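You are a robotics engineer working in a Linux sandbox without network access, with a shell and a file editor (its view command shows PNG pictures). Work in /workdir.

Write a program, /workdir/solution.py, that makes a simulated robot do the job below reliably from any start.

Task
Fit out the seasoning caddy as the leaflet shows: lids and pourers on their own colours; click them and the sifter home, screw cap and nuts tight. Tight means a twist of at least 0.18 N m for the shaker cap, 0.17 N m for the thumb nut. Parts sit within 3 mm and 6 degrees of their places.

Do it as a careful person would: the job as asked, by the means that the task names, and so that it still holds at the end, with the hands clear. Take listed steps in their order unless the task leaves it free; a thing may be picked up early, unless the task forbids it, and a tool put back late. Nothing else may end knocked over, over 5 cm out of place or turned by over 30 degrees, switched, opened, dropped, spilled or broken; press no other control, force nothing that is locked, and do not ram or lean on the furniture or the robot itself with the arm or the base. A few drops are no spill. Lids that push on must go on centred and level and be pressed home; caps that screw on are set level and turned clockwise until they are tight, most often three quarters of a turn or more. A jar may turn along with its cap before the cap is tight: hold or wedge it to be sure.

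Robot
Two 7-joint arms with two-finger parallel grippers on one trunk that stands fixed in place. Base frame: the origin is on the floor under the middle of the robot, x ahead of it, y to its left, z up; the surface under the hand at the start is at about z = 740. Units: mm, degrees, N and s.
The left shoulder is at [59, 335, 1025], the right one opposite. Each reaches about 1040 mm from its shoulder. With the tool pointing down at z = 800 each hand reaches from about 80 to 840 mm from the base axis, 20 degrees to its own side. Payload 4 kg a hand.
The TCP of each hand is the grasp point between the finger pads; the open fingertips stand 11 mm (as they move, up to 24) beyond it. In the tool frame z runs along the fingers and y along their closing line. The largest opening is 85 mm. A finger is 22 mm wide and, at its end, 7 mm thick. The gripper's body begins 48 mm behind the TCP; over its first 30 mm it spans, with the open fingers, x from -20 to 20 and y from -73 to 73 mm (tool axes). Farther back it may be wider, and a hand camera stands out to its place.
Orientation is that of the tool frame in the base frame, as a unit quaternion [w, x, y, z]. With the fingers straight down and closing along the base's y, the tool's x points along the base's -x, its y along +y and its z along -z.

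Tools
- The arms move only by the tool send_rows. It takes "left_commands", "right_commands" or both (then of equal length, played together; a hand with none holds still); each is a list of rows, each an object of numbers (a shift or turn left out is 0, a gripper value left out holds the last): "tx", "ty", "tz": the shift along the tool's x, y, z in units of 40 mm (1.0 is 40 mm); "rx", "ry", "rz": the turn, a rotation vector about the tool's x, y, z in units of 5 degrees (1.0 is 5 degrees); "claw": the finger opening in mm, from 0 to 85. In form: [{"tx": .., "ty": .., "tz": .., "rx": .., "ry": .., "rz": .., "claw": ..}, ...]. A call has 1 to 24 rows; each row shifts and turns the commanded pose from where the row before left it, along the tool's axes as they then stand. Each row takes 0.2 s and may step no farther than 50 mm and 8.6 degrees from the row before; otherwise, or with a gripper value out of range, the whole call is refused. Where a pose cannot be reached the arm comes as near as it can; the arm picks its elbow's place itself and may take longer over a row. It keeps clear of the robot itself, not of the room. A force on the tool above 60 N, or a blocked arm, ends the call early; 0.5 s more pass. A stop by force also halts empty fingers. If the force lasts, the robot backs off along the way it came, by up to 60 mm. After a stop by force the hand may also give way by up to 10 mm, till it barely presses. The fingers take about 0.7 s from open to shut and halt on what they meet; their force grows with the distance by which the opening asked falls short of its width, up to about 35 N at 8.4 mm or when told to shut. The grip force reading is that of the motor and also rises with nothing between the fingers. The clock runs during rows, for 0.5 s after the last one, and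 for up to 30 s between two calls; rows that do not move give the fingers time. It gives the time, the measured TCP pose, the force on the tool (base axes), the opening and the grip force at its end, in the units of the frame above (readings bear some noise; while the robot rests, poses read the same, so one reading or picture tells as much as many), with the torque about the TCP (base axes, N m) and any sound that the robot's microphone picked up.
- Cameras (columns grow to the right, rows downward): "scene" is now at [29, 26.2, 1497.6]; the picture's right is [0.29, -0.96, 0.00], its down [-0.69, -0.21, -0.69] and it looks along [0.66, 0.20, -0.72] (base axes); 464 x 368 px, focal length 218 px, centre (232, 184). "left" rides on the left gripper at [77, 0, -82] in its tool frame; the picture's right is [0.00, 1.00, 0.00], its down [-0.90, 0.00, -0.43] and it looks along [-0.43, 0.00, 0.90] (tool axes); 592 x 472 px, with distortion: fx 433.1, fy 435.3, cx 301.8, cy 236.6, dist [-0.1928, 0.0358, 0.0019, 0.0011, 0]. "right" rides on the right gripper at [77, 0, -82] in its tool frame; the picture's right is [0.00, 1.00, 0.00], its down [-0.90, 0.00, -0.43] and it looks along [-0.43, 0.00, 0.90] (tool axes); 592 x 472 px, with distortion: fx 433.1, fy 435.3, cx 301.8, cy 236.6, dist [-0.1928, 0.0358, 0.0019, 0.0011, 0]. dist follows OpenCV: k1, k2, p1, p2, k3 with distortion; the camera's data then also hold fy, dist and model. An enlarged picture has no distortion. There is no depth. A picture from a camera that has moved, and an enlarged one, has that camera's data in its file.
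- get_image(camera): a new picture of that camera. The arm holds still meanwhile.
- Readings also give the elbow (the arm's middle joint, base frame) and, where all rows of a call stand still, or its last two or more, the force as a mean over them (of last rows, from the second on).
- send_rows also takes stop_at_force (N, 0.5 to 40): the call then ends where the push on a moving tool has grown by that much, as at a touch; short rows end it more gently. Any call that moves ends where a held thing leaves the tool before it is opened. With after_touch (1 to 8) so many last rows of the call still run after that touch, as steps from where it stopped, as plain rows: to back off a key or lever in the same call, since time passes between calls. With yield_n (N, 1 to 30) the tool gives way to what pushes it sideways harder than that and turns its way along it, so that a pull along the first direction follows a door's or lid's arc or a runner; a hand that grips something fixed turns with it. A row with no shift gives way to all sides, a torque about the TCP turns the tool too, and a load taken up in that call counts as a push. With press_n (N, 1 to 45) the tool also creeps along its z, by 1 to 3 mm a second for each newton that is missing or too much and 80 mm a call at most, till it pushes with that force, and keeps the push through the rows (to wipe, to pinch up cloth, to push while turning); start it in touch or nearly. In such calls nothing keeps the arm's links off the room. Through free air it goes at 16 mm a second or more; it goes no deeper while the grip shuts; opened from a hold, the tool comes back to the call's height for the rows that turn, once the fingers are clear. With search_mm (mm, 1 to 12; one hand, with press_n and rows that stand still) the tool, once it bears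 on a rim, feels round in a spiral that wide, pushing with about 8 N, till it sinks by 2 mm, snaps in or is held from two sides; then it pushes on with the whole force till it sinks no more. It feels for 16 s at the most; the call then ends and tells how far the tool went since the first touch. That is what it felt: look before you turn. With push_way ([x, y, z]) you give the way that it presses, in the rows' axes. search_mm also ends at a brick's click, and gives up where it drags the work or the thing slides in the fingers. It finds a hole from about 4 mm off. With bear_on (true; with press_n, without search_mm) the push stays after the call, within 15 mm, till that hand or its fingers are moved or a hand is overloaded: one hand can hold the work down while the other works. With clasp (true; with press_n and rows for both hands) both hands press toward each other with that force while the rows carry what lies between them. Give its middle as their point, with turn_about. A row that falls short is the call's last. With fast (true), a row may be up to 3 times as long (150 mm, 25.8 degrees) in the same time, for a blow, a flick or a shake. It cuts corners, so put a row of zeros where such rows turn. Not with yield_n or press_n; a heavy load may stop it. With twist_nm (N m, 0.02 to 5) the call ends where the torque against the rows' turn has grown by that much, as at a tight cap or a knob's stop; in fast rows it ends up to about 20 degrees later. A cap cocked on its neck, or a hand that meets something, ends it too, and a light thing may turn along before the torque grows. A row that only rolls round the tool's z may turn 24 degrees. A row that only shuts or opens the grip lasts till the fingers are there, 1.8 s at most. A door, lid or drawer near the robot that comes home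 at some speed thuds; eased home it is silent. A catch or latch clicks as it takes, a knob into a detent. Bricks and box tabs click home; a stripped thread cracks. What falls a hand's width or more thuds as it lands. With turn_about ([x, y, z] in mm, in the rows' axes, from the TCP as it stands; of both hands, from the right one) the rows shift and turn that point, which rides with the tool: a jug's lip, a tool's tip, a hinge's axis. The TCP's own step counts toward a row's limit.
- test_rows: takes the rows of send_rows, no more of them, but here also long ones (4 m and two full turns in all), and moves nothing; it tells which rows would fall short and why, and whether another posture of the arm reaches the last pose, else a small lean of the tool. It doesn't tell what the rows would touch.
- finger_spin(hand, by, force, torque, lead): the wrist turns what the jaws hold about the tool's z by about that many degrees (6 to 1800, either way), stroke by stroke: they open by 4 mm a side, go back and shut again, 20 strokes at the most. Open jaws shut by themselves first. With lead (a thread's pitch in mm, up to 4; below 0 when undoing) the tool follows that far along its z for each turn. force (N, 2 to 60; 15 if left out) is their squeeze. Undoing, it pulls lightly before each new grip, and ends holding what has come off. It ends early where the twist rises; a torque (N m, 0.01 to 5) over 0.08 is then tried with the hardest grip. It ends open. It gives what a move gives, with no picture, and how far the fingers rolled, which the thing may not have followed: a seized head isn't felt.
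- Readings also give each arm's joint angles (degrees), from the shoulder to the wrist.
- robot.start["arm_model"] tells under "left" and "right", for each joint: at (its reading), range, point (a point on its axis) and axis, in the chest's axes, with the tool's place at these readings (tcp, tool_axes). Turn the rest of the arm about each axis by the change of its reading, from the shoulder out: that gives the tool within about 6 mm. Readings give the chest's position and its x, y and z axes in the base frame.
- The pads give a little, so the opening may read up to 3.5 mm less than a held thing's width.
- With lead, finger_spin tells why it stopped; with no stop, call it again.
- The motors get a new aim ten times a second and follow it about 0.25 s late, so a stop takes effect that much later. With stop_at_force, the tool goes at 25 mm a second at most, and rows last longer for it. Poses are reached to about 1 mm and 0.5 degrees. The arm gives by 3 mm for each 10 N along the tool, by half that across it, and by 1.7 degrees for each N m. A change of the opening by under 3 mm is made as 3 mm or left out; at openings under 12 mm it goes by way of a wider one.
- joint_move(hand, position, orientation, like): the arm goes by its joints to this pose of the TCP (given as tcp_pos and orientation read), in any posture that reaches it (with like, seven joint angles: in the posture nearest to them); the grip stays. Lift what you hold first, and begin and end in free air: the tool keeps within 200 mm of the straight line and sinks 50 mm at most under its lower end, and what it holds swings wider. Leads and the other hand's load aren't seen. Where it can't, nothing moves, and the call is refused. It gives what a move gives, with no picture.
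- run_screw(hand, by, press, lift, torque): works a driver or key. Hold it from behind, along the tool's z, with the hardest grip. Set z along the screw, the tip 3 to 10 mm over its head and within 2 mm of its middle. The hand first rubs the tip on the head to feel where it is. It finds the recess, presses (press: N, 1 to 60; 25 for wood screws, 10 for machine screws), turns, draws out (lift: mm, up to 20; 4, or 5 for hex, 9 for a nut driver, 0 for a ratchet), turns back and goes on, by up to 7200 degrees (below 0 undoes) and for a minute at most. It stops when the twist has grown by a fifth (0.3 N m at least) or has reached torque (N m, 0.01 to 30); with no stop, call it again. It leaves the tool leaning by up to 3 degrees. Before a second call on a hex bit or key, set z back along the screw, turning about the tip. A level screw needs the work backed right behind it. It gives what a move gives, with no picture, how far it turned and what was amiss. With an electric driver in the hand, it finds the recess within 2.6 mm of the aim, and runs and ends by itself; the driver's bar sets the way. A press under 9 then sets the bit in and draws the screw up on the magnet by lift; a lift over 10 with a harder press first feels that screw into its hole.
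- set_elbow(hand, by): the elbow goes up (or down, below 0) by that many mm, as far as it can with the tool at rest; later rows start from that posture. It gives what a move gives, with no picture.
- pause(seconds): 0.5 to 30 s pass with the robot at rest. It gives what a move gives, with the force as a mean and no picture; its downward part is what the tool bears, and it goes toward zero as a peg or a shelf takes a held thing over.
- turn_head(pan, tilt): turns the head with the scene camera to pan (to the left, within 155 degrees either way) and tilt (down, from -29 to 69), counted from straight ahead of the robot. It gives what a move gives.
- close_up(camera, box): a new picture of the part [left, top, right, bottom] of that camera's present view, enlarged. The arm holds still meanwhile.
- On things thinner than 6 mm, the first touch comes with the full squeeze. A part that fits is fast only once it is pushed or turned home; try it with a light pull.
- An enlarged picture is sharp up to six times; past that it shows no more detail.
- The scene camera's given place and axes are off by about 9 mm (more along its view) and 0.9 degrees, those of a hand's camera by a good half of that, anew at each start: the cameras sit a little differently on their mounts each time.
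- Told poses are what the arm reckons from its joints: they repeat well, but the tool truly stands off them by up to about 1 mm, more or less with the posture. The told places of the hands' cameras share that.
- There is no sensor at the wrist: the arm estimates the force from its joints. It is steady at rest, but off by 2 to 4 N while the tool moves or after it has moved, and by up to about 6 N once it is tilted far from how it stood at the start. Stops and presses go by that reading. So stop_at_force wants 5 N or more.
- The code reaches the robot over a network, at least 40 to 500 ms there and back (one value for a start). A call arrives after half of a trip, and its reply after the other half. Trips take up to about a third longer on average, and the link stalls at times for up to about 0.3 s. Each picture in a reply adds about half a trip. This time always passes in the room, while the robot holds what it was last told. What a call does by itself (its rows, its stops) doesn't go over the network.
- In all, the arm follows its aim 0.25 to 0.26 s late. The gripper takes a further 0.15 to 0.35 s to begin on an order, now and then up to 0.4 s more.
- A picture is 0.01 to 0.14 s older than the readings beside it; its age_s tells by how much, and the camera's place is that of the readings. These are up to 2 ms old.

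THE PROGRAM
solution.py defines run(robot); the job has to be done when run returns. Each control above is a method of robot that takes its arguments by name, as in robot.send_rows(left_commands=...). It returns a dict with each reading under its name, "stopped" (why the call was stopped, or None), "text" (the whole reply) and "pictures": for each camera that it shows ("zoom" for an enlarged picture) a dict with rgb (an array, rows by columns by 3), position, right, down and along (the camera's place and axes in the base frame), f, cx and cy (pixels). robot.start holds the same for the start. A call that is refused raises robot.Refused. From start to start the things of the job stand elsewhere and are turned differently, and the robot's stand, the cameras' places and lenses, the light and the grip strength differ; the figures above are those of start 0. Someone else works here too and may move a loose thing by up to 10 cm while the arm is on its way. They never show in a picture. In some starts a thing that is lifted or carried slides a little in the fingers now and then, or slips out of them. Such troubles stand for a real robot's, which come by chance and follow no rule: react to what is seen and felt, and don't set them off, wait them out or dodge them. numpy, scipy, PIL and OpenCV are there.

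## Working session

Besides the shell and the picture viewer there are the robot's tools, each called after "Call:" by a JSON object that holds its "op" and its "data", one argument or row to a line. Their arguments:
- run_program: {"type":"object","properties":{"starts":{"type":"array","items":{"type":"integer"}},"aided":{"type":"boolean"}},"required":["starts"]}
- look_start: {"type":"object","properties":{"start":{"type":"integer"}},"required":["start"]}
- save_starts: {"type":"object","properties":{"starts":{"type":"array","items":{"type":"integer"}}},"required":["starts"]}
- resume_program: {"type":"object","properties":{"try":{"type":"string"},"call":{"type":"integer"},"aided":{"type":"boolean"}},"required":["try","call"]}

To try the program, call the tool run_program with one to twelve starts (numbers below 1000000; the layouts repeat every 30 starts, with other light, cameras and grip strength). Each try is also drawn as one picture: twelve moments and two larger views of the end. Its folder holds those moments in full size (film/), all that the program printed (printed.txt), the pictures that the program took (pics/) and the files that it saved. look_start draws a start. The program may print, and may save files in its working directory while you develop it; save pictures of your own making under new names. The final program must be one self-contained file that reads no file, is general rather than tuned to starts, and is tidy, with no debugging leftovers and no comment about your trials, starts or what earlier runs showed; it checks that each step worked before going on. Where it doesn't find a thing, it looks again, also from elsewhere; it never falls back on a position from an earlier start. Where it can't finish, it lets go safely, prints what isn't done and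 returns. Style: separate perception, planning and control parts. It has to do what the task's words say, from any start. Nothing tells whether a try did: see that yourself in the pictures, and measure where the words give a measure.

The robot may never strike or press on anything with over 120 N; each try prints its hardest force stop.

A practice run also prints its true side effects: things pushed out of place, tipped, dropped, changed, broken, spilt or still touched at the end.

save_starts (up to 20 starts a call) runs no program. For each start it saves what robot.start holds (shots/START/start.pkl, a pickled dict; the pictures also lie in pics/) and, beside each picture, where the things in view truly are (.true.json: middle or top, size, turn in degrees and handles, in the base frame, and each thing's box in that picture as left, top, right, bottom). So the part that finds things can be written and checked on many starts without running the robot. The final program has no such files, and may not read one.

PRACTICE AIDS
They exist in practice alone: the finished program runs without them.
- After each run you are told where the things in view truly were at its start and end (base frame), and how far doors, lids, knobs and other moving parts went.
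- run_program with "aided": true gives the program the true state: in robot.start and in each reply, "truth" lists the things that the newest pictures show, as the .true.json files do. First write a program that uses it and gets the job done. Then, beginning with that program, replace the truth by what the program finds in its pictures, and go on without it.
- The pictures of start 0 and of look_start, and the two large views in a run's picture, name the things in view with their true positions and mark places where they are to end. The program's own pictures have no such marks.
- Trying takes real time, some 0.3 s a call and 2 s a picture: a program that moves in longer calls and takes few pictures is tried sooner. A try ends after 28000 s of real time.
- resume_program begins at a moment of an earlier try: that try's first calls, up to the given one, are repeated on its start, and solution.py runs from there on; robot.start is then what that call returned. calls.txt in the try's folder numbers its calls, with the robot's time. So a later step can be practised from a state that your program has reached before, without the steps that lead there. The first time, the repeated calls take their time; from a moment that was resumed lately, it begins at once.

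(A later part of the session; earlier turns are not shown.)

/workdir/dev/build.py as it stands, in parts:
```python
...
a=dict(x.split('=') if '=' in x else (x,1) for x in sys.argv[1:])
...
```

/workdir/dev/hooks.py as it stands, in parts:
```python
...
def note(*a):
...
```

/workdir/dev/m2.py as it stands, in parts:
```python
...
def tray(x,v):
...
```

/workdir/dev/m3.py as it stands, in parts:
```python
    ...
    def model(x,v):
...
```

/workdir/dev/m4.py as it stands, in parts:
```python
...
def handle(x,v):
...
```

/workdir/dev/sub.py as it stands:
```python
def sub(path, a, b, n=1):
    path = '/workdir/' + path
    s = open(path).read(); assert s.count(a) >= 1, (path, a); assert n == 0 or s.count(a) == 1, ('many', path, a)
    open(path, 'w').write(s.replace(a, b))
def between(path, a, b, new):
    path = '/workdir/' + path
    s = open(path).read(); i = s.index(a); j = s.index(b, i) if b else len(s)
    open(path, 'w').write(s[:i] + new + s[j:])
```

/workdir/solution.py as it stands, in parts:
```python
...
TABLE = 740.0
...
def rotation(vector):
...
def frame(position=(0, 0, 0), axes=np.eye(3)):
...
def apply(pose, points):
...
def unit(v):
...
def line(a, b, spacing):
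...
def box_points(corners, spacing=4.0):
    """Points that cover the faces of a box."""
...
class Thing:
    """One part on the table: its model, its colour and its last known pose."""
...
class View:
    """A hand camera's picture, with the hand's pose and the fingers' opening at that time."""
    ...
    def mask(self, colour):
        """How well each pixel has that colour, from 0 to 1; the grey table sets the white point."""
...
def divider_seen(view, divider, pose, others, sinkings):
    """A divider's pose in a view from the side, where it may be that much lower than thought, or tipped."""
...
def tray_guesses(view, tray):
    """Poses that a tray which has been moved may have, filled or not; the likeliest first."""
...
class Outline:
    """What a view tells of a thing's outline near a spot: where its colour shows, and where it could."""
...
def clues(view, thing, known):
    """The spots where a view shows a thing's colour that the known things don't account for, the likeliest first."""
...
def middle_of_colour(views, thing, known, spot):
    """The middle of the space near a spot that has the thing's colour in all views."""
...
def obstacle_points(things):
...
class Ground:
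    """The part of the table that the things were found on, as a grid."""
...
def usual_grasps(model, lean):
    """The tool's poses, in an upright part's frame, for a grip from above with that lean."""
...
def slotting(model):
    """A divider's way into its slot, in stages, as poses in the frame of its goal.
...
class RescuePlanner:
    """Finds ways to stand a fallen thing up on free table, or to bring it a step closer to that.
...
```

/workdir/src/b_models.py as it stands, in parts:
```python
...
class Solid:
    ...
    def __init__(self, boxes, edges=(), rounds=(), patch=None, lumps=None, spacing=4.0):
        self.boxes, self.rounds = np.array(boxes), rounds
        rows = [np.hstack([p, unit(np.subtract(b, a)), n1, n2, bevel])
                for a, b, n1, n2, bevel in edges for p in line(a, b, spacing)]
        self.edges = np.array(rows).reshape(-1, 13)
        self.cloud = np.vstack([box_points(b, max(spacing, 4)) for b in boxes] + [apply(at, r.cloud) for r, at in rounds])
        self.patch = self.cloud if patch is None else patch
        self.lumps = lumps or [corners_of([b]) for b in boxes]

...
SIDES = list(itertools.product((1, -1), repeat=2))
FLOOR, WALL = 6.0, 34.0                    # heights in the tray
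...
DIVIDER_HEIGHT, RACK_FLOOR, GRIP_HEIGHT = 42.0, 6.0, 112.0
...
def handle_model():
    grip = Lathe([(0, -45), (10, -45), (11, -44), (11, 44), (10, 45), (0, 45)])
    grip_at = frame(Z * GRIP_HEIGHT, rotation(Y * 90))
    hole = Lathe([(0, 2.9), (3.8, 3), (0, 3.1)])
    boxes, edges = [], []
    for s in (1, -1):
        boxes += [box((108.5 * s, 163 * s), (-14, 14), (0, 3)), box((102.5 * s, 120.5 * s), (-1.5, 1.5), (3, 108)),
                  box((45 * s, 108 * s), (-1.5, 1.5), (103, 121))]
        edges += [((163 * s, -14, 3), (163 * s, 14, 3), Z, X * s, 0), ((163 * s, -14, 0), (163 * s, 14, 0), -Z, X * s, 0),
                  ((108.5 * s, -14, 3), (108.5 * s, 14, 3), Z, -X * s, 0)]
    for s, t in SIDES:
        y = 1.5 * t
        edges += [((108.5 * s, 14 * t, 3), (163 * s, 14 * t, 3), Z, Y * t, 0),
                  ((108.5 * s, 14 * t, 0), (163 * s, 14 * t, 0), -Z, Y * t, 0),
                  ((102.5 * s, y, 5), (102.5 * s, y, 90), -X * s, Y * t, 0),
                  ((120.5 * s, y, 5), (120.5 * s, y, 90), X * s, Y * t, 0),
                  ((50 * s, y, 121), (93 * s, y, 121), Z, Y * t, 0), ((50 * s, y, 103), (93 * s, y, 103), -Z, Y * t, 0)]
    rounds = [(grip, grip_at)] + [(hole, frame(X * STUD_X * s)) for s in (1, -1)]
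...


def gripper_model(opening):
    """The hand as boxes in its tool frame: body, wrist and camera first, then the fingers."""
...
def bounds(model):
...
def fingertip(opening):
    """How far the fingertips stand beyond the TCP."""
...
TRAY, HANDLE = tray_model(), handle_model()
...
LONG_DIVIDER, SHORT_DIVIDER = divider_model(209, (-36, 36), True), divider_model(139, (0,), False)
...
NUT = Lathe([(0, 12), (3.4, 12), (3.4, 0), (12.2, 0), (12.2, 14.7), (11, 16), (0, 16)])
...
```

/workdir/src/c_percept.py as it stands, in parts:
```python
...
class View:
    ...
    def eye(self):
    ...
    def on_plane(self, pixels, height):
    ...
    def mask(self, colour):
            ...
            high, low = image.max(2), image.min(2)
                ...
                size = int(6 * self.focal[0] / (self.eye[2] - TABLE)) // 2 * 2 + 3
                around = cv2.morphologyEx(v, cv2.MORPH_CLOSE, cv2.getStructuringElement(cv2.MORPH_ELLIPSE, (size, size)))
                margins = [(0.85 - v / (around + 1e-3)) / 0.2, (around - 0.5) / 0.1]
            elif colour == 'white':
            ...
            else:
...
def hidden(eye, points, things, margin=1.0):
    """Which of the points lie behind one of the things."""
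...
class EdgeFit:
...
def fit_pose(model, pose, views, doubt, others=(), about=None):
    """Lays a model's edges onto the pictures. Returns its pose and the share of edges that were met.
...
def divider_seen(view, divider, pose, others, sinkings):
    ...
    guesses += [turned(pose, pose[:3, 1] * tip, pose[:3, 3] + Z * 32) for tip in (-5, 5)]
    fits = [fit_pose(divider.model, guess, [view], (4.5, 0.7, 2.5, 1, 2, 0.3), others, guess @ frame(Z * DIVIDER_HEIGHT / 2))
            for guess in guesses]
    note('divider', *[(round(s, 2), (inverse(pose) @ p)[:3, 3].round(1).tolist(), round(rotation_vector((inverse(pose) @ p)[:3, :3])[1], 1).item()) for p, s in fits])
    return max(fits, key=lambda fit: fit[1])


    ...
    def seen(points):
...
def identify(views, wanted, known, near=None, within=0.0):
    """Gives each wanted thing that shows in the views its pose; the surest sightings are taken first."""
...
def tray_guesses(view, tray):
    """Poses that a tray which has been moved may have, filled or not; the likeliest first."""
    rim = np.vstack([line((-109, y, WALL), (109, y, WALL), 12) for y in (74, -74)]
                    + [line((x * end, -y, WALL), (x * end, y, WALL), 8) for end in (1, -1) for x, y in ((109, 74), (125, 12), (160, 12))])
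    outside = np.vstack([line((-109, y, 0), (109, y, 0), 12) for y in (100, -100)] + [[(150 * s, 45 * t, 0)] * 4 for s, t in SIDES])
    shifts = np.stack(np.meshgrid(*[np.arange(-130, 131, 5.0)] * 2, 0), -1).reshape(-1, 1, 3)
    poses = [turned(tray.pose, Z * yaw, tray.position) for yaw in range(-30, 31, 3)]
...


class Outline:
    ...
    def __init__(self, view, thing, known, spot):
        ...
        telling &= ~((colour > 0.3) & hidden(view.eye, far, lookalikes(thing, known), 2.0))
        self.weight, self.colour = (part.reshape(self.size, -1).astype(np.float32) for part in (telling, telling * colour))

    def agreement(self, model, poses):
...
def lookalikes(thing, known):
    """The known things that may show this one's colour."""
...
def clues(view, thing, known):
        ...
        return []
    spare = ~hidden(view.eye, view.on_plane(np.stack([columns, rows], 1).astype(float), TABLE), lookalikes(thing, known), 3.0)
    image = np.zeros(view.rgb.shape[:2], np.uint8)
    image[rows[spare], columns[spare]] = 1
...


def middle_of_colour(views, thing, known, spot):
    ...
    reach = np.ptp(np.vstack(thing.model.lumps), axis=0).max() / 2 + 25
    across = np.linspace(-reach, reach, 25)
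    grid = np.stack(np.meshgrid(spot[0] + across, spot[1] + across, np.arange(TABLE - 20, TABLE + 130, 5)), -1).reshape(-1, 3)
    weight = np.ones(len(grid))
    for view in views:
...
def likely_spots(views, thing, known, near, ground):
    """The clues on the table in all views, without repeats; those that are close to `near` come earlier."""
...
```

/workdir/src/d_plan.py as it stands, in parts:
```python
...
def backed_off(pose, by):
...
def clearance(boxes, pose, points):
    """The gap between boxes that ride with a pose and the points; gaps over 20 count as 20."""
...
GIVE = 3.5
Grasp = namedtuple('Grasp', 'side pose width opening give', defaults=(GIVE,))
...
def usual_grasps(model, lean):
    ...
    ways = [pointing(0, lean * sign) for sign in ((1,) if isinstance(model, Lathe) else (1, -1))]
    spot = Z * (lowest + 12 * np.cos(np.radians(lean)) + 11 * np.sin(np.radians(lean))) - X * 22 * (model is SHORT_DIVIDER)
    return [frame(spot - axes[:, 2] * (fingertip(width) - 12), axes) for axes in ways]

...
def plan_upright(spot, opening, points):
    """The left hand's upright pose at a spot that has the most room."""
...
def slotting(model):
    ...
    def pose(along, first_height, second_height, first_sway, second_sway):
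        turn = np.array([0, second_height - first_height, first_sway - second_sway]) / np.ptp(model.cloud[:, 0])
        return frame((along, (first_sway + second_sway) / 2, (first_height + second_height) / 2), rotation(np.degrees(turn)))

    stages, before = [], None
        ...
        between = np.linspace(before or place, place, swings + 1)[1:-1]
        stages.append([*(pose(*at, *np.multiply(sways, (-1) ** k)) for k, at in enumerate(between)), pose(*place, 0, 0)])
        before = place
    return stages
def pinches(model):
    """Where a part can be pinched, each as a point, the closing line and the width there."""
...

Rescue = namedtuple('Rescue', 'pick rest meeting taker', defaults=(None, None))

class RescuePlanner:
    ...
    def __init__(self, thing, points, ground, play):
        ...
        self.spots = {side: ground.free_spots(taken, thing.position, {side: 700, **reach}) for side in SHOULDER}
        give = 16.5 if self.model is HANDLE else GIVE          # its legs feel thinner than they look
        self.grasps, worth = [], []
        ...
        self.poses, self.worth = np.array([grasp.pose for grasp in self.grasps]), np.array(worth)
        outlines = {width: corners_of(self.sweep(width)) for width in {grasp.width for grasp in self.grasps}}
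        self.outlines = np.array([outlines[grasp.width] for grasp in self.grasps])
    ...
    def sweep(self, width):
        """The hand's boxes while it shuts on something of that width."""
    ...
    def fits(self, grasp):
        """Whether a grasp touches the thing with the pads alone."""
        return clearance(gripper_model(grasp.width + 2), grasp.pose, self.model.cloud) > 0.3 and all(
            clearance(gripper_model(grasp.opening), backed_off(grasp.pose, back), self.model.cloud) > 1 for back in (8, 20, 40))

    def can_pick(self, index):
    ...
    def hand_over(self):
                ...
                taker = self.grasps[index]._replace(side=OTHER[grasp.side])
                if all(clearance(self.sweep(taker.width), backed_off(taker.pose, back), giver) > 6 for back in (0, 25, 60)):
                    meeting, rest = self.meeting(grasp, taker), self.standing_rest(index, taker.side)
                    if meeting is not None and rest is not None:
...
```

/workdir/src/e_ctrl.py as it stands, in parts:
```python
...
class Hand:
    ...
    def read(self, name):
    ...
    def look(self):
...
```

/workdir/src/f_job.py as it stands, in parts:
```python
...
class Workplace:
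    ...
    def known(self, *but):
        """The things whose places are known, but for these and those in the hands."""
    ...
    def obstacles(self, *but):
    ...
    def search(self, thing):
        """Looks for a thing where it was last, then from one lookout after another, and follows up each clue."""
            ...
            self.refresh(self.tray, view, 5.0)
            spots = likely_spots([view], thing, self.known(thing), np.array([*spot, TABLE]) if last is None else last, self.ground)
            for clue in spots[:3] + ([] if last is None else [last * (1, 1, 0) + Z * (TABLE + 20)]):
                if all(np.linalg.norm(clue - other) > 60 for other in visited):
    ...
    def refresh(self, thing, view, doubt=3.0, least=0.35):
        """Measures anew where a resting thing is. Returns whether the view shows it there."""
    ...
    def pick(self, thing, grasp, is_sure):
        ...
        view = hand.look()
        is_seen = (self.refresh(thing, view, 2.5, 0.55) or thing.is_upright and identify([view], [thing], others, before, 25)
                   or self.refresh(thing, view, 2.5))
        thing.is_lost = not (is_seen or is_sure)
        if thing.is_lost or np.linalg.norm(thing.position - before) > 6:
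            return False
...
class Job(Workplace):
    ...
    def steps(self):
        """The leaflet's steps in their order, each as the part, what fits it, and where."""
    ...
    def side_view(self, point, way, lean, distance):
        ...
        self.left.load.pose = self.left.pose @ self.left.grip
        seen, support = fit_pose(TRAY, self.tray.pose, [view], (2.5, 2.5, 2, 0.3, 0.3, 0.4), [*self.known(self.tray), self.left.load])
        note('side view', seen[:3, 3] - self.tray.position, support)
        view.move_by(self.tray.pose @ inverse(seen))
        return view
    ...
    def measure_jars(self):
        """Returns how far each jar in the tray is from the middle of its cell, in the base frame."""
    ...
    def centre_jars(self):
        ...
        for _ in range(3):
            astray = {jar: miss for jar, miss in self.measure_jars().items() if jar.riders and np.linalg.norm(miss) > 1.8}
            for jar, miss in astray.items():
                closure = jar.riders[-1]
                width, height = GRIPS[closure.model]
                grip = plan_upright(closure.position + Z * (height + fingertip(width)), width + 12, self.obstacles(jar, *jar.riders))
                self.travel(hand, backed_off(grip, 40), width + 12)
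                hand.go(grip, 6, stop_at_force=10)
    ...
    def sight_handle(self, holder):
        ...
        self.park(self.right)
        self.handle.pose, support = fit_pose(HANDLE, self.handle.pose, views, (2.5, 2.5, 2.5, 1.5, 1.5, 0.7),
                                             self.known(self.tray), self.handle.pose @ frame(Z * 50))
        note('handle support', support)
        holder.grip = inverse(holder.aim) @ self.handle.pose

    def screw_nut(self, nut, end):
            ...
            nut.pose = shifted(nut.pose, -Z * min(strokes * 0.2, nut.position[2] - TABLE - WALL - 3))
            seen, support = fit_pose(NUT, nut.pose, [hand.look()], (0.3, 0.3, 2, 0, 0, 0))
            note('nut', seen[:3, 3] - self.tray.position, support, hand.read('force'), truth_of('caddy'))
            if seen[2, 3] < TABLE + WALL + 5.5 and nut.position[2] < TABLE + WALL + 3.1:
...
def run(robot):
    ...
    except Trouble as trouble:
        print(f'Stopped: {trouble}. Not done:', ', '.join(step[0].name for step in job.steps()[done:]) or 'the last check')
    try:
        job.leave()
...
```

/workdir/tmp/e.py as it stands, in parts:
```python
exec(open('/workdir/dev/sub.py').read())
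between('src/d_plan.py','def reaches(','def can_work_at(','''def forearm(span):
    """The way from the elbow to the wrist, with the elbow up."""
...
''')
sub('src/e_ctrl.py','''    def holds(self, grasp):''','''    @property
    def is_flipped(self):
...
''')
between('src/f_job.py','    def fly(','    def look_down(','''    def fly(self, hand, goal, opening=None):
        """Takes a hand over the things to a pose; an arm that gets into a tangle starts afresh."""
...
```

```bash
cd /workdir; cp solution.py /tmp/before_tidy.py; cat > /tmp/e2.py <<'EOF'
exec(open('/workdir/dev/sub.py').read())
J, P, C, E, M = 'src/f_job.py', 'src/d_plan.py', 'src/c_percept.py', 'src/e_ctrl.py', 'src/b_models.py'
sub(M, "        self.cloud = np.vstack([box_points(b, max(spacing, 4)) for b in boxes] + [apply(at, r.cloud) for r, at in rounds])\n",
       "        self.cloud = np.vstack([box_points(b, max(spacing, 4)) for b in boxes]\n"
       "                               + [apply(at, piece.cloud) for piece, at in rounds])\n")
sub(M, "        edges += [((163 * s, -14, 3), (163 * s, 14, 3), Z, X * s, 0), ((163 * s, -14, 0), (163 * s, 14, 0), -Z, X * s, 0),\n",
       "        edges += [((163 * s, -14, 3), (163 * s, 14, 3), Z, X * s, 0),\n"
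       "                  ((163 * s, -14, 0), (163 * s, 14, 0), -Z, X * s, 0),\n")
sub(C, "                around = cv2.morphologyEx(v, cv2.MORPH_CLOSE, cv2.getStructuringElement(cv2.MORPH_ELLIPSE, (size, size)))\n",
       "                disc = cv2.getStructuringElement(cv2.MORPH_ELLIPSE, (size, size))\n"
       "                around = cv2.morphologyEx(v, cv2.MORPH_CLOSE, disc)\n")
sub(C, """    fits = [fit_pose(divider.model, guess, [view], (4.5, 0.7, 2.5, 1, 2, 0.3), others, guess @ frame(Z * DIVIDER_HEIGHT / 2))
            for guess in guesses]
""", """    doubt, middle = (4.5, 0.7, 2.5, 1, 2, 0.3), frame(Z * DIVIDER_HEIGHT / 2)
    fits = [fit_pose(divider.model, guess, [view], doubt, others, guess @ middle) for guess in guesses]
""")
between(C, "    rim = np.vstack([line((-109, y, WALL)", "    shifts = np.stack(np.meshgrid(*[np.arange(-130", '''    sides = [line((-109, y, WALL), (109, y, WALL), 12) for y in (74, -74)]
    ends = [line((x * end, -y, WALL), (x * end, y, WALL), 8)
            for end in (1, -1) for x, y in ((109, 74), (125, 12), (160, 12))]
    rim = np.vstack(sides + ends)
    outside = np.vstack([line((-109, y, 0), (109, y, 0), 12) for y in (100, -100)]
                        + [[(150 * s, 45 * t, 0)] * 4 for s, t in SIDES])
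''')
sub(C, "        self.weight, self.colour = (part.reshape(self.size, -1).astype(np.float32) for part in (telling, telling * colour))\n",
       "        self.weight = telling.reshape(self.size, -1).astype(np.float32)\n"
       "        self.colour = self.weight * colour.reshape(self.size, -1)\n")
sub(C, "    spare = ~hidden(view.eye, view.on_plane(np.stack([columns, rows], 1).astype(float), TABLE), lookalikes(thing, known), 3.0)\n",
       "    on_table = view.on_plane(np.stack([columns, rows], 1).astype(float), TABLE)\n"
       "    spare = ~hidden(view.eye, on_table, lookalikes(thing, known), 3.0)\n")
sub(C, """    across = np.linspace(-reach, reach, 25)
    grid = np.stack(np.meshgrid(spot[0] + across, spot[1] + across, np.arange(TABLE - 20, TABLE + 130, 5)), -1).reshape(-1, 3)
""", """    across, heights = np.linspace(-reach, reach, 25), np.arange(TABLE - 20, TABLE + 130, 5)
    grid = np.stack(np.meshgrid(spot[0] + across, spot[1] + across, heights), -1).reshape(-1, 3)
""")
sub(P, "    spot = Z * (lowest + 12 * np.cos(np.radians(lean)) + 11 * np.sin(np.radians(lean))) - X * 22 * (model is SHORT_DIVIDER)\n",
       "    height = lowest + 12 * np.cos(np.radians(lean)) + 11 * np.sin(np.radians(lean))\n"
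       "    spot = np.array([-22 if model is SHORT_DIVIDER else 0, 0, height])\n")
sub(P, """        turn = np.array([0, second_height - first_height, first_sway - second_sway]) / np.ptp(model.cloud[:, 0])
        return frame((along, (first_sway + second_sway) / 2, (first_height + second_height) / 2), rotation(np.degrees(turn)))
""", """        middle = (along, (first_sway + second_sway) / 2, (first_height + second_height) / 2)
        turn = np.array([0, second_height - first_height, first_sway - second_sway]) / np.ptp(model.cloud[:, 0])
        return frame(middle, rotation(np.degrees(turn)))
""")
sub(P, "        stages.append([*(pose(*at, *np.multiply(sways, (-1) ** k)) for k, at in enumerate(between)), pose(*place, 0, 0)])\n",
       "        swaying = [pose(*at, *np.multiply(sways, (-1) ** k)) for k, at in enumerate(between)]\n"
       "        stages.append([*swaying, pose(*place, 0, 0)])\n")
between(P, "        give = 16.5 if self.model is HANDLE", "        outlines = {width:", '''        self.grasps, self.worth = all_grasps(self.model, play)
        self.poses = np.array([grasp.pose for grasp in self.grasps])
''')
sub(P, "Rescue = namedtuple(", '''def all_grasps(model, play):
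    """Grasps from all round each of a part's pinches, and their worth: the deeper and the more central, the higher."""
    give = 16.5 if model is HANDLE else GIVE               # its legs feel thinner than they look
    tie_break = (0, 2e-3, 1e-3 if model is HANDLE else -1e-3)
    turns = Rotation.from_rotvec(np.outer(range(0, 360, 15), Y), degrees=True).as_matrix()
    grasps, worth = [], []
    for point, closing, width in pinches(model):
        across = unit(np.cross(closing, np.eye(3)[np.argmin(np.abs(closing) + tie_break)]))
        ways = np.stack([across, closing, np.cross(across, closing)], 1) @ turns
        off_centre = np.linalg.norm(point - bounds(model).mean(0))
        for axes, bite in itertools.product(ways, (2, 6, 11)):
            pose = frame(point - axes[:, 2] * (fingertip(width) - bite), axes)
            grasps.append(Grasp(None, pose, width, width + play, give))
            worth.append(bite / 2 - off_centre / 12)
    return grasps, np.array(worth)


Rescue = namedtuple(''')
sub(P, """        return clearance(gripper_model(grasp.width + 2), grasp.pose, self.model.cloud) > 0.3 and all(
            clearance(gripper_model(grasp.opening), backed_off(grasp.pose, back), self.model.cloud) > 1 for back in (8, 20, 40))
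""", """        cloud = self.model.cloud
        return clearance(gripper_model(grasp.width + 2), grasp.pose, cloud) > 0.3 and all(
            clearance(gripper_model(grasp.opening), backed_off(grasp.pose, back), cloud) > 1 for back in (8, 20, 40))
""")
sub(P, """                if all(clearance(self.sweep(taker.width), backed_off(taker.pose, back), giver) > 6 for back in (0, 25, 60)):
""", """                hand = self.sweep(taker.width)
                if all(clearance(hand, backed_off(taker.pose, back), giver) > 6 for back in (0, 25, 60)):
""")
sub(J, "            spots = likely_spots([view], thing, self.known(thing), np.array([*spot, TABLE]) if last is None else last, self.ground)\n",
       "            near = np.array([*spot, TABLE]) if last is None else last\n"
       "            spots = likely_spots([view], thing, self.known(thing), near, self.ground)\n")
sub(J, """        is_seen = (self.refresh(thing, view, 2.5, 0.55) or thing.is_upright and identify([view], [thing], others, before, 25)
                   or self.refresh(thing, view, 2.5))
""", """        is_seen = (self.refresh(thing, view, 2.5, 0.55)
                   or thing.is_upright and identify([view], [thing], others, before, 25)
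                   or self.refresh(thing, view, 2.5))
""")
sub(J, "        seen, support = fit_pose(TRAY, self.tray.pose, [view], (2.5, 2.5, 2, 0.3, 0.3, 0.4), [*self.known(self.tray), self.left.load])\n        note('side view', seen[:3, 3] - self.tray.position, support)\n",
       "        others = [*self.known(self.tray), self.left.load]\n"
       "        seen = fit_pose(TRAY, self.tray.pose, [view], (2.5, 2.5, 2, 0.3, 0.3, 0.4), others)[0]\n        note('side view', seen[:3, 3] - self.tray.position)\n")
sub(J, "            astray = {jar: miss for jar, miss in self.measure_jars().items() if jar.riders and np.linalg.norm(miss) > 1.8}\n",
       "            misses = self.measure_jars()\n"
       "            astray = {jar: miss for jar, miss in misses.items() if jar.riders and np.linalg.norm(miss) > 1.8}\n")
sub(J, "                grip = plan_upright(closure.position + Z * (height + fingertip(width)), width + 12, self.obstacles(jar, *jar.riders))\n",
       "                spot = closure.position + Z * (height + fingertip(width))\n"
       "                grip = plan_upright(spot, width + 12, self.obstacles(jar, *jar.riders))\n")
sub(J, "        print(f'Stopped: {trouble}. Not done:', ', '.join(step[0].name for step in job.steps()[done:]) or 'the last check')\n",
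       "        left_over = ', '.join(thing.name for thing, *_ in job.steps()[done:]) or 'the last check'\n"
       "        print(f'Stopped: {trouble}. Not done: {left_over}.')\n")
sub(J, """        self.handle.pose, support = fit_pose(HANDLE, self.handle.pose, views, (2.5, 2.5, 2.5, 1.5, 1.5, 0.7),
                                             self.known(self.tray), self.handle.pose @ frame(Z * 50))
        note('handle support', support)
""", """        self.handle.pose = fit_pose(HANDLE, self.handle.pose, views, (2.5, 2.5, 2.5, 1.5, 1.5, 0.7),
                                    self.known(self.tray), self.handle.pose @ frame(Z * 50))[0]
""")
sub(J, """            seen, support = fit_pose(NUT, nut.pose, [hand.look()], (0.3, 0.3, 2, 0, 0, 0))
            note('nut', seen[:3, 3] - self.tray.position, support, hand""", """            seen = fit_pose(NUT, nut.pose, [hand.look()], (0.3, 0.3, 2, 0, 0, 0))[0]
            note('nut', seen[:3, 3] - self.tray.position, hand""")
EOF
python3 /tmp/e2.py; python3 dev/build.py final; awk 'length>120{print FILENAME":"NR": "length": "$0}' solution.py; wc -l solution.py
cat > dev/lint.py <<'EOF'
import ast, builtins, re, symtable
src = open('/workdir/solution.py').read(); t = ast.parse(src)
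top = symtable.symtable(src, 's', 'exec')
defined = {s.get_name() for s in top.get_symbols() if s.is_assigned() or s.is_imported() or s.is_namespace()}
def walk(tab, path):
    for s in tab.get_symbols():
        if s.is_global() and s.is_referenced() and s.get_name() not in defined and not hasattr(builtins, s.get_name()): print('UNDEFINED', path, s.get_name())
    for c in tab.get_children(): walk(c, path + '.' + c.get_name())
walk(top, '')
words = re.findall(r'\w+', src)
from collections import Counter
n = Counter(words)
for node in ast.walk(t):
    if isinstance(node, (ast.FunctionDef, ast.ClassDef)) and n[node.name] < 2 and not node.name.startswith('__'): print('UNUSED', node.name)
    if isinstance(node, ast.FunctionDef):
        st = {x.id for x in ast.walk(node) if isinstance(x, ast.Name) and isinstance(x.ctx, ast.Store)} | {a.arg for a in node.args.args}
        ld = {x.id for x in ast.walk(node) if isinstance(x, ast.Name) and isinstance(x.ctx, ast.Load)}
        for v in st - ld - {'_', 'self'}: print('unused local', node.name, v)
for d in defined:
    if n[d] < 2: print('UNUSED GLOBAL', d)
attrs = Counter(x.attr for x in ast.walk(t) if isinstance(x, ast.Attribute) and isinstance(x.ctx, ast.Load))
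for x in ast.walk(t):
    if isinstance(x, ast.Attribute) and isinstance(x.ctx, ast.Store) and not attrs[x.attr]: print('unused attr', x.attr)
print([w for w in ('note', 'truth', 'checkpoint', 'open', 'pickle') if re.search(r'\b%s\w*\(' % w, src)])
EOF
python3 dev/lint.py
```

```text
2334 solution.py
UNUSED run
UNUSED GLOBAL run
['open']
```

```bash
cd /workdir; cat > /tmp/eq.py <<'EOF'
import importlib.util, numpy as np, pickle, cv2, glob
def load(p, n):
    s = importlib.util.spec_from_file_location(n, p); m = importlib.util.module_from_spec(s); s.loader.exec_module(m); return m
A, B = load('/tmp/before_tidy.py', 'a'), load('/workdir/solution.py', 'b')
for name in ('POT','CRUET','SHAKER','POURER','LID','SIFTER','CAP','NUT','LONG_DIVIDER','SHORT_DIVIDER','HANDLE'):
    a, b = getattr(A, name), getattr(B, name)
    assert np.allclose(a.cloud, b.cloud)
    if hasattr(a, 'edges'): assert np.allclose(a.edges, b.edges)
    assert np.allclose(A.usual_grasps(a, 10), B.usual_grasps(b, 10))
    out = []
    for M, m in ((A, a), (B, b)):
        t = M.Thing('x', m, 'red'); t.pose = M.frame((600, 100, 770), M.rotation(M.X * 90))
        u = M.Thing('y', m, 'red'); u.pose = M.frame((400, -200, 740)); w = M.Thing('y', m, 'red'); w.pose = M.frame((800, 600, 740))
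        p = M.RescuePlanner(t, M.obstacle_points([u]), M.Ground([u, w]), 14)
        out.append((p.poses, p.worth, [g[2:] for g in p.grasps]))
    assert all(np.allclose(x, y) for x, y in zip(*out)), name
for n in ('LONG_DIVIDER', 'SHORT_DIVIDER'):
    for s, t in zip(A.slotting(getattr(A, n)), B.slotting(getattr(B, n))): assert np.allclose(s, t)
f = sorted(glob.glob('/workdir/runs/040_start40/v/*.pkl'))[20]; d = pickle.load(open(f, 'rb')); rgb = cv2.imread(f[:-3] + 'png')[..., ::-1].copy()
out = []
for M in (A, B):
    v = M.View(dict(rgb=rgb, f=d['focal'][0], fy=d['focal'][1], cx=d['centre'][0] + .5, cy=d['centre'][1] + .5, dist=d['lens']), d['tool'], d['opening'], d['mount'])
    t = M.Thing('tray', M.TRAY, 'walnut'); t.pose = d['poses'][0]
    c = M.Thing('c', M.LONG_DIVIDER, 'bamboo'); c.pose = d['poses'][2]
    o = M.Outline(v, c, [t], c.position)
    out.append((M.tray_guesses(v, t), o.weight, o.colour, M.clues(v, c, [t]), M.middle_of_colour([v], c, [t], c.position), v.mask('dotted'), M.divider_seen(v, c, c.pose, [], (0, 8))[0]))
    print(o.colour.dtype, o.weight.dtype)
assert all(np.allclose(x, y) for x, y in zip(*out)); print('same')
EOF
python3 /tmp/eq.py
```

```text
float32 float32
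float32 float32
same
```

```bash
cd /workdir; head -12 dev/x14.py; cat dev/g.sh dev/lg.sh; ls runs | tail -20 | tr '\n' ' '; python3 dev/build.py exp=dev/x15.py stop=17
```

```text
_rng = None; P_DROP = 0
_init2 = Job.__init__
def _job_init2(self, robot):
    global _rng, P_DROP
    _init2(self, robot)
    _rng = np.random.default_rng(int(abs(np.sum(robot.start['pictures']['scene']['position'])) * 1000))
    P_DROP = 0.0 if _rng.random() < 0.25 else 0.42
    note('P_DROP', P_DROP, os.getcwd())
Job.__init__ = _job_init2
DROP = {}
_bring, _send = Workplace.bring, Hand.send
def _bring2(self, hand, goal, target, entry):
#!/bin/bash
# g.sh RUN 'from-regex' 'keep-regex' N
grep -v posture /workdir/runs/$1/log.txt | sed -n "/$2/,\$p" | grep "$3" | sed 's/  */ /g; s/\[\([0-9]*\) p\([0-9]*\) [0-9]*s\]/\1 p\2/; s/approached as far as the arm can//; s/the commanded pose.*//' | cut -c1-${W:-160} | head -${4:-40}
#!/bin/bash
# lg.sh RUN [grep -v pattern]
grep -v "None | stops so far" /workdir/runs/$1/log.txt | grep -v "${2:-zzzz}" | sed 's/^\[\([0-9]*\) p\([0-9]*\) [0-9]*s\]/\1 p\2/; s/  */ /g' | cut -c1-${W:-150} | head -${N:-140}
038_start14 038_start16 038_start3 039_start30 039_start31 039_start32 039_start33 039_start34 039_start35 039_start36 039_start37 039_start38 039_start39 040_start40 040_start41 040_start42 040_start43 040_start44 040_start45 040_start46 
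```

Call:
{"op": "run_program", "data": {
  "starts": [46,44,47,48],
  "aided": true
}}

```text
start 46: the program ran to its end; ended at 1333 s after 791 calls; force stops 0; side effects: none; picture: runs/041_start46/film.png
truly, at the start (base frame, mm): caddy tray middle [569.0, 223.0, 764.0], turned -87.0 degrees; long divider middle [683.0, 441.0, 767.0], turned -3.0 degrees; short divider middle [685.0, 483.0, 767.0], turned -3.0 degrees; short divider middle [687.0, 525.0, 767.0], turned -3.0 degrees; salt pot middle [758.0, -149.0, 772.0], turned -86.0 degrees; sugar pot middle [700.0, -40.0, 772.0], turned -95.0 degrees; pepper pot middle [663.0, -162.0, 772.0], turned -92.0 degrees; soy cruet middle [847.0, -99.0, 785.0], turned -90.0 degrees; vinegar cruet middle [782.0, -7.0, 785.0], turned -92.0 degrees; chilli shaker middle [810.0, -231.0, 780.0], turned -99.0 degrees; carrying handle middle [747.0, 202.0, 801.0], turned -78.0 degrees; pot lid middle [587.0, -109.0, 753.0], turned -89.0 degrees; pot lid middle [682.0, -252.0, 753.0], turned -61.0 degrees; pot lid middle [610.0, -3.0, 753.0], turned -77.0 degrees; pourer middle [454.0, -45.0, 755.0], turned -73.0 degrees; pourer middle [543.0, -32.0, 755.0], turned -104.0 degrees
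truly, at the end (base frame, mm): caddy tray middle [564.0, 226.0, 764.0], turned -87.0 degrees; long divider middle [565.0, 226.0, 767.0], turned -87.0 degrees; short divider middle [563.0, 262.0, 767.0], turned 3.0 degrees; short divider middle [567.0, 191.0, 767.0], turned 2.0 degrees; salt pot middle [525.0, 296.0, 778.0], turned -11.0 degrees; sugar pot middle [527.0, 225.0, 778.0], turned -83.0 degrees; pepper pot middle [532.0, 153.0, 778.0], turned -80.0 degrees; soy cruet middle [598.0, 300.0, 791.0], turned -58.0 degrees; vinegar cruet middle [602.0, 227.0, 791.0], turned -71.0 degrees; chilli shaker middle [604.0, 156.0, 786.0], turned -77.0 degrees; carrying handle middle [564.0, 227.0, 835.0], turned -87.0 degrees; pot lid middle [525.0, 297.0, 818.0], turned -49.0 degrees; pot lid middle [527.0, 225.0, 818.0], turned -21.0 degrees; pot lid middle [532.0, 153.0, 818.0], turned -65.0 degrees; pourer middle [598.0, 300.0, 843.0], turned -33.0 degrees; pourer middle [602.0, 227.0, 843.0], turned -85.0 degrees
Setback with the blue pot: the right hand was stopped (injected): the held thing left the tool.
Setback with the handle: the left hand was stopped (injected): the held thing left the tool.

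start 44: the program ran to its end; ended at 1475 s after 839 calls; force stops 0; side effects: none; picture: runs/041_start44/film.png
truly, at the start (base frame, mm): caddy tray middle [566.0, 204.0, 764.0], turned -106.0 degrees; long divider middle [625.0, 426.0, 767.0], turned 3.0 degrees; short divider middle [622.0, 468.0, 767.0], turned 3.0 degrees; short divider middle [620.0, 510.0, 767.0], turned 3.0 degrees; salt pot middle [675.0, -227.0, 772.0], turned -111.0 degrees; sugar pot middle [680.0, -30.0, 772.0], turned -90.0 degrees; pepper pot middle [713.0, -134.0, 772.0], turned -100.0 degrees; soy cruet middle [830.0, -133.0, 785.0], turned -87.0 degrees; vinegar cruet middle [772.0, -12.0, 785.0], turned -69.0 degrees; chilli shaker middle [786.0, -254.0, 780.0], turned -91.0 degrees; carrying handle middle [777.0, 245.0, 801.0], turned -93.0 degrees; pot lid middle [578.0, -130.0, 753.0], turned -101.0 degrees; pot lid middle [571.0, -259.0, 753.0], turned -102.0 degrees; pot lid middle [604.0, -29.0, 753.0], turned -83.0 degrees; pourer middle [453.0, -33.0, 755.0], turned -123.0 degrees; pourer middle [464.0, -128.0, 755.0], turned -59.0 degrees
truly, at the end (base frame, mm): caddy tray middle [571.0, 197.0, 764.0], turned -105.0 degrees; long divider middle [572.0, 197.0, 767.0], turned -105.0 degrees; short divider middle [581.0, 232.0, 767.0], turned -15.0 degrees; short divider middle [563.0, 162.0, 767.0], turned -16.0 degrees; salt pot middle [556.0, 275.0, 778.0], turned -161.0 degrees; sugar pot middle [537.0, 206.0, 778.0], turned -95.0 degrees; pepper pot middle [517.0, 136.0, 778.0], turned -145.0 degrees; soy cruet middle [625.0, 256.0, 791.0], turned -61.0 degrees; vinegar cruet middle [608.0, 187.0, 791.0], turned -52.0 degrees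; chilli shaker middle [589.0, 116.0, 786.0], turned 5.0 degrees; carrying handle middle [571.0, 197.0, 835.0], turned -105.0 degrees; pot lid middle [556.0, 275.0, 818.0], turned -57.0 degrees; pot lid middle [537.0, 206.0, 818.0], turned -62.0 degrees; pot lid middle [517.0, 136.0, 818.0], turned -46.0 degrees; pourer middle [625.0, 256.0, 843.0], turned -102.0 degrees; pourer middle [608.0, 187.0, 843.0], turned -16.0 degrees
Setback with the short divider: the left hand was stopped (injected): the held thing left the tool.
Setback with the blue pot: the right hand was stopped (injected): the held thing left the tool.
Setback with the yellow pot: the right hand was stopped (injected): the held thing left the tool.
Setback with the handle: the left hand was stopped (injected): the held thing left the tool.

start 47: the program ran to its end; ended at 1136 s after 666 calls; force stops 0; side effects: none; picture: runs/041_start47/film.png
truly, at the start (base frame, mm): caddy tray middle [578.0, 216.0, 764.0], turned -101.0 degrees; long divider middle [535.0, 443.0, 767.0], turned -11.0 degrees; short divider middle [543.0, 484.0, 767.0], turned -11.0 degrees; short divider middle [551.0, 525.0, 767.0], turned -11.0 degrees; salt pot middle [723.0, -212.0, 772.0], turned -126.0 degrees; sugar pot middle [689.0, -42.0, 772.0], turned -84.0 degrees; pepper pot middle [700.0, -117.0, 772.0], turned -86.0 degrees; soy cruet middle [784.0, -130.0, 785.0], turned -92.0 degrees; vinegar cruet middle [766.0, 24.0, 785.0], turned -92.0 degrees; chilli shaker middle [850.0, -222.0, 780.0], turned -65.0 degrees; carrying handle middle [779.0, 249.0, 801.0], turned -93.0 degrees; pot lid middle [584.0, -125.0, 753.0], turned -65.0 degrees; pot lid middle [576.0, -222.0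, 753.0], turned -95.0 degrees; pot lid middle [582.0, -21.0, 753.0], turned -85.0 degrees; pourer middle [513.0, -19.0, 755.0], turned -68.0 degrees; pourer middle [455.0, -104.0, 755.0], turned -106.0 degrees
truly, at the end (base frame, mm): caddy tray middle [573.0, 221.0, 764.0], turned -100.0 degrees; long divider middle [574.0, 220.0, 767.0], turned -100.0 degrees; short divider middle [580.0, 256.0, 767.0], turned -10.0 degrees; short divider middle [568.0, 185.0, 767.0], turned -10.0 degrees; salt pot middle [550.0, 297.0, 778.0], turned -116.0 degrees; sugar pot middle [538.0, 226.0, 778.0], turned -84.0 degrees; pepper pot middle [525.0, 155.0, 778.0], turned -87.0 degrees; soy cruet middle [622.0, 284.0, 791.0], turned -62.0 degrees; vinegar cruet middle [609.0, 213.0, 791.0], turned -73.0 degrees; chilli shaker middle [598.0, 144.0, 786.0], turned -54.0 degrees; carrying handle middle [573.0, 221.0, 835.0], turned 80.0 degrees; pot lid middle [550.0, 298.0, 818.0], turned -25.0 degrees; pot lid middle [538.0, 226.0, 817.0], turned -64.0 degrees; pot lid middle [525.0, 155.0, 818.0], turned -75.0 degrees; pourer middle [622.0, 284.0, 843.0], turned -37.0 degrees; pourer middle [609.0, 213.0, 843.0], turned -76.0 degrees
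Setback with the handle: the left hand was stopped (injected): the held thing left the tool.

start 48: the program ran to its end; ended at 2088 s after 1219 calls; force stops 0; side effects: none; picture: runs/041_start48/film.png
truly, at the start (base frame, mm): caddy tray middle [566.0, 185.0, 764.0], turned -90.0 degrees; long divider middle [634.0, 425.0, 767.0], turned 13.0 degrees; short divider middle [625.0, 466.0, 767.0], turned 13.0 degrees; short divider middle [616.0, 507.0, 767.0], turned 13.0 degrees; salt pot middle [688.0, -249.0, 772.0], turned -80.0 degrees; sugar pot middle [708.0, -30.0, 772.0], turned -83.0 degrees; pepper pot middle [709.0, -133.0, 772.0], turned -100.0 degrees; soy cruet middle [792.0, -124.0, 785.0], turned -107.0 degrees; vinegar cruet middle [788.0, 8.0, 785.0], turned -96.0 degrees; chilli shaker middle [817.0, -229.0, 780.0], turned -70.0 degrees; carrying handle middle [712.0, 190.0, 801.0], turned -89.0 degrees; pot lid middle [620.0, -112.0, 753.0], turned -96.0 degrees; pot lid middle [586.0, -206.0, 753.0], turned -83.0 degrees; pot lid middle [624.0, -29.0, 753.0], turned -87.0 degrees; pourer middle [459.0, -35.0, 755.0], turned -108.0 degrees; pourer middle [537.0, -15.0, 755.0], turned -116.0 degrees
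truly, at the end (base frame, mm): caddy tray middle [577.0, 281.0, 764.0], turned -111.0 degrees; long divider middle [578.0, 280.0, 767.0], turned -111.0 degrees; short divider middle [591.0, 314.0, 767.0], turned -21.0 degrees; short divider middle [565.0, 247.0, 767.0], turned -21.0 degrees; salt pot middle [574.0, 367.0, 787.0], turned -60.0 degrees; sugar pot middle [543.0, 294.0, 778.0], turned -34.0 degrees; pepper pot middle [520.0, 226.0, 778.0], turned -99.0 degrees; soy cruet middle [637.0, 335.0, 791.0], turned -97.0 degrees; vinegar cruet middle [612.0, 268.0, 791.0], turned -96.0 degrees; chilli shaker middle [588.0, 201.0, 786.0], turned -48.0 degrees; carrying handle middle [538.0, -46.0, 801.0], turned -58.0 degrees; pot lid middle [595.0, 386.0, 813.0], turned -84.0 degrees; pot lid middle [544.0, 295.0, 818.0], turned -75.0 degrees; pot lid middle [520.0, 227.0, 818.0], turned -97.0 degrees; pourer middle [637.0, 335.0, 843.0], turned -89.0 degrees; pourer middle [612.0, 268.0, 843.0], turned -88.0 degrees
Setback with the cap: the cap was not found.
Setback with the cap: the cap was not found.
Setback with the cap: the cap was not found.
Setback with the cap: the cap was not found.
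GIVEN UP cap
Setback with the blue pot: the right hand was stopped (injected): the held thing left the tool.
Setback with the pink pot: the right hand was stopped (injected): the held thing left the tool.
Setback with the handle: the left hand was stopped (injected): the held thing left the tool.
Setback with the handle: the handle did not go down.
Setback with the handle: the handle did not go down.
Setback with the handle: the left hand was stopped in row 10 (left hand): the held thing left the tool.
Setback with the handle: the handle did not go down.
Setback with the handle: the handle did not go down.
GIVEN UP handle
Stopped: the handle could not be fitted. Not done: handle, thumb nut, thumb nut.
```

```bash
cd /workdir; W=200 dev/g.sh 041_start48 'step 9' '.' 70; grep -n "found cap\|found shaker\|SHIFT" runs/041_start48/log.txt
```

```text
293 p57 =========== step 9 cap call 293 real 775
293 p57 pick cap left 51.40 [830.72 477.98 772.41 180. -0. -20. ]
296 p58 refresh cap [0. 0. 0.] 0.00 0.00
296 p58 refresh cap [0. 0. 0.] 0.00 0.00
299 p59 refresh tray [ 1.08 -2.48 0. ] 0.31 0.84
302 p60 hunt cap [828.95 477.21 760. ] 1 0.31 [837.5 484.01 758.23] 45.18 []
307 p60 <test_rows> None | every row is in reach
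307 p60 rescue cap 7 [614.01 711.04 740. ] 1.00 False
307 p60 pick cap left 51.40 [829.25 470.55 778.51 272.51 25.8 -20.37]
310 p61 refresh cap [-4.64 0.48 0. ] -0.18 0.37
310 p61 refresh cap [-4.64 0.48 0. ] -0.18 0.37
313 p61 <send_rows> stopped in row 1 (left hand): the held thing left the tool; 
313 p61 grip 0.00 28.1
318 p62 refresh tray [ 0.15 -0.38 0. ] 0.06 0.84
321 p63 hunt cap [829.65 477.49 760. ] 1 0.22 [858.08 486.72 781.39] 104.68 []
324 p64 refresh tray [0.23 1.26 0. ] -0.33 0.80
326 p65 refresh tray [0. 0. 0.] -0.00 0.00
328 p66 refresh tray [0.11 0.97 0. ] -0.15 0.84
330 p67 refresh tray [-1.67 0.08 0. ] -0.03 0.85
332 p68 refresh tray [0. 0. 0.] -0.00 0.00
334 p69 refresh tray [0.31 0.62 0. ] 0.06 0.85
339 p70 refresh tray [-0.17 0.04 0. ] 0.02 0.84
341 p71 refresh tray [-0.33 -0.79 0. ] -0.51 0.74
343 p72 refresh tray [-0.37 0.57 0. ] 0.51 0.84
345 p73 refresh tray [0. 0. 0.] -0.00 0.00
347 p74 refresh tray [0. 0. 0.] -0.00 0.00
350 p74 <test_rows> None | every row is in reach
350 p74 rescue cap 7 [778.97 501.09 740. ] 1.00 False
350 p74 pick cap left 51.40 [851.46 463.48 791.51 86.37 43.02 -18.85]
353 p75 refresh cap [-0.94 -1.01 0. ] 0.02 0.13
353 p75 refresh cap [-0.94 -1.01 0. ] 0.02 0.13
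356 p75 grip 0.00 27.7
361 p76 refresh tray [0. 0. 0.] -0.00 0.00
364 p77 hunt cap [857.03 476.34 760. ] 1 0.17 [857.83 487.95 775.11] 77.18 []
367 p78 refresh tray [ 2.26 -1.38 0. ] 0.11 0.83
369 p79 refresh tray [0. 0. 0.] -0.00 0.00
371 p80 refresh tray [-0.06 0.62 0. ] -0.14 0.83
373 p81 refresh tray [-1.39 0.14 0. ] -0.03 0.86
375 p82 refresh tray [0. 0. 0.] -0.00 0.00
377 p83 refresh tray [0.48 0.67 0. ] 0.06 0.85
382 p84 refresh tray [-0.77 0.22 0. ] 0.03 0.82
384 p85 refresh tray [ 0.02 -1.87 0. ] -0.58 0.77
386 p86 refresh tray [-0.36 1.49 0. ] 0.53 0.83
388 p87 refresh tray [0. 0. 0.] -0.00 0.00
390 p88 refresh tray [0. 0. 0.] -0.00 0.00
390 p88 TROUBLE the cap was not found
395 p89 refresh tray [0.94 0.37 0. ] 0.04 0.86
398 p90 refresh tray [0.53 0.51 0. ] 0.06 0.81
401 p91 hunt cap [857.03 476.34 760. ] 1 0.17 [849.71 492.9 771.84] 49.35 []
404 p92 refresh tray [ 0.66 -2.05 0. ] 0.07 0.81
406 p93 refresh tray [0. 0. 0.] -0.00 0.00
408 p94 refresh tray [-0.22 0.75 0. ] -0.29 0.84
410 p95 refresh tray [-1. -0.27 0. ] 0.08 0.86
412 p96 refresh tray [0. 0. 0.] -0.00 0.00
414 p97 refresh tray [0.04 1.2 0. ] 0.06 0.85
419 p98 refresh tray [-0.26 -0.21 0. ] 0.00 0.83
421 p99 refresh tray [-0.56 -1.18 0. ] -0.33 0.75
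423 p100 refresh tray [0.02 0.9 0. ] 0.30 0.85
425 p101 refresh tray [0. 0. 0.] -0.00 0.00
427 p102 refresh tray [0. 0. 0.] -0.00 0.00
427 p102 TROUBLE the cap was not found
432 p103 refresh tray [0.75 0.26 0. ] 0.01 0.86
435 p104 refresh tray [0.59 0.26 0. ] 0.11 0.82
438 p105 hunt cap [857.03 476.34 760. ] 1 0.18 [848.05 493.99 780.22] 98.95 []
441 p106 refresh tray [ 0.53 -1.9 0. ] 0.03 0.82
443 p107 refresh tray [0. 0. 0.] -0.00 0.00
445 p108 refresh tray [0.15 0.56 0. ] -0.27 0.83
447 p109 refresh tray [-1.73 0.32 0. ] 0.07 0.86
449 p110 refresh tray [0. 0. 0.] -0.00 0.00
451 p111 refresh tray [0.53 1.1 0. ] 0.08 0.85
25:[39 p15 70s] found cap 0.75 [833.77 477.98 740.  ] 0.00
35:[39 p15 70s] found shaker 0.61 [ 817.34 -228.85  740.  ] 0.00
614:[819 p196 1338s] SHIFT handle [569.84 179.79 740.  ] [605.92 161.72 740.  ]
```

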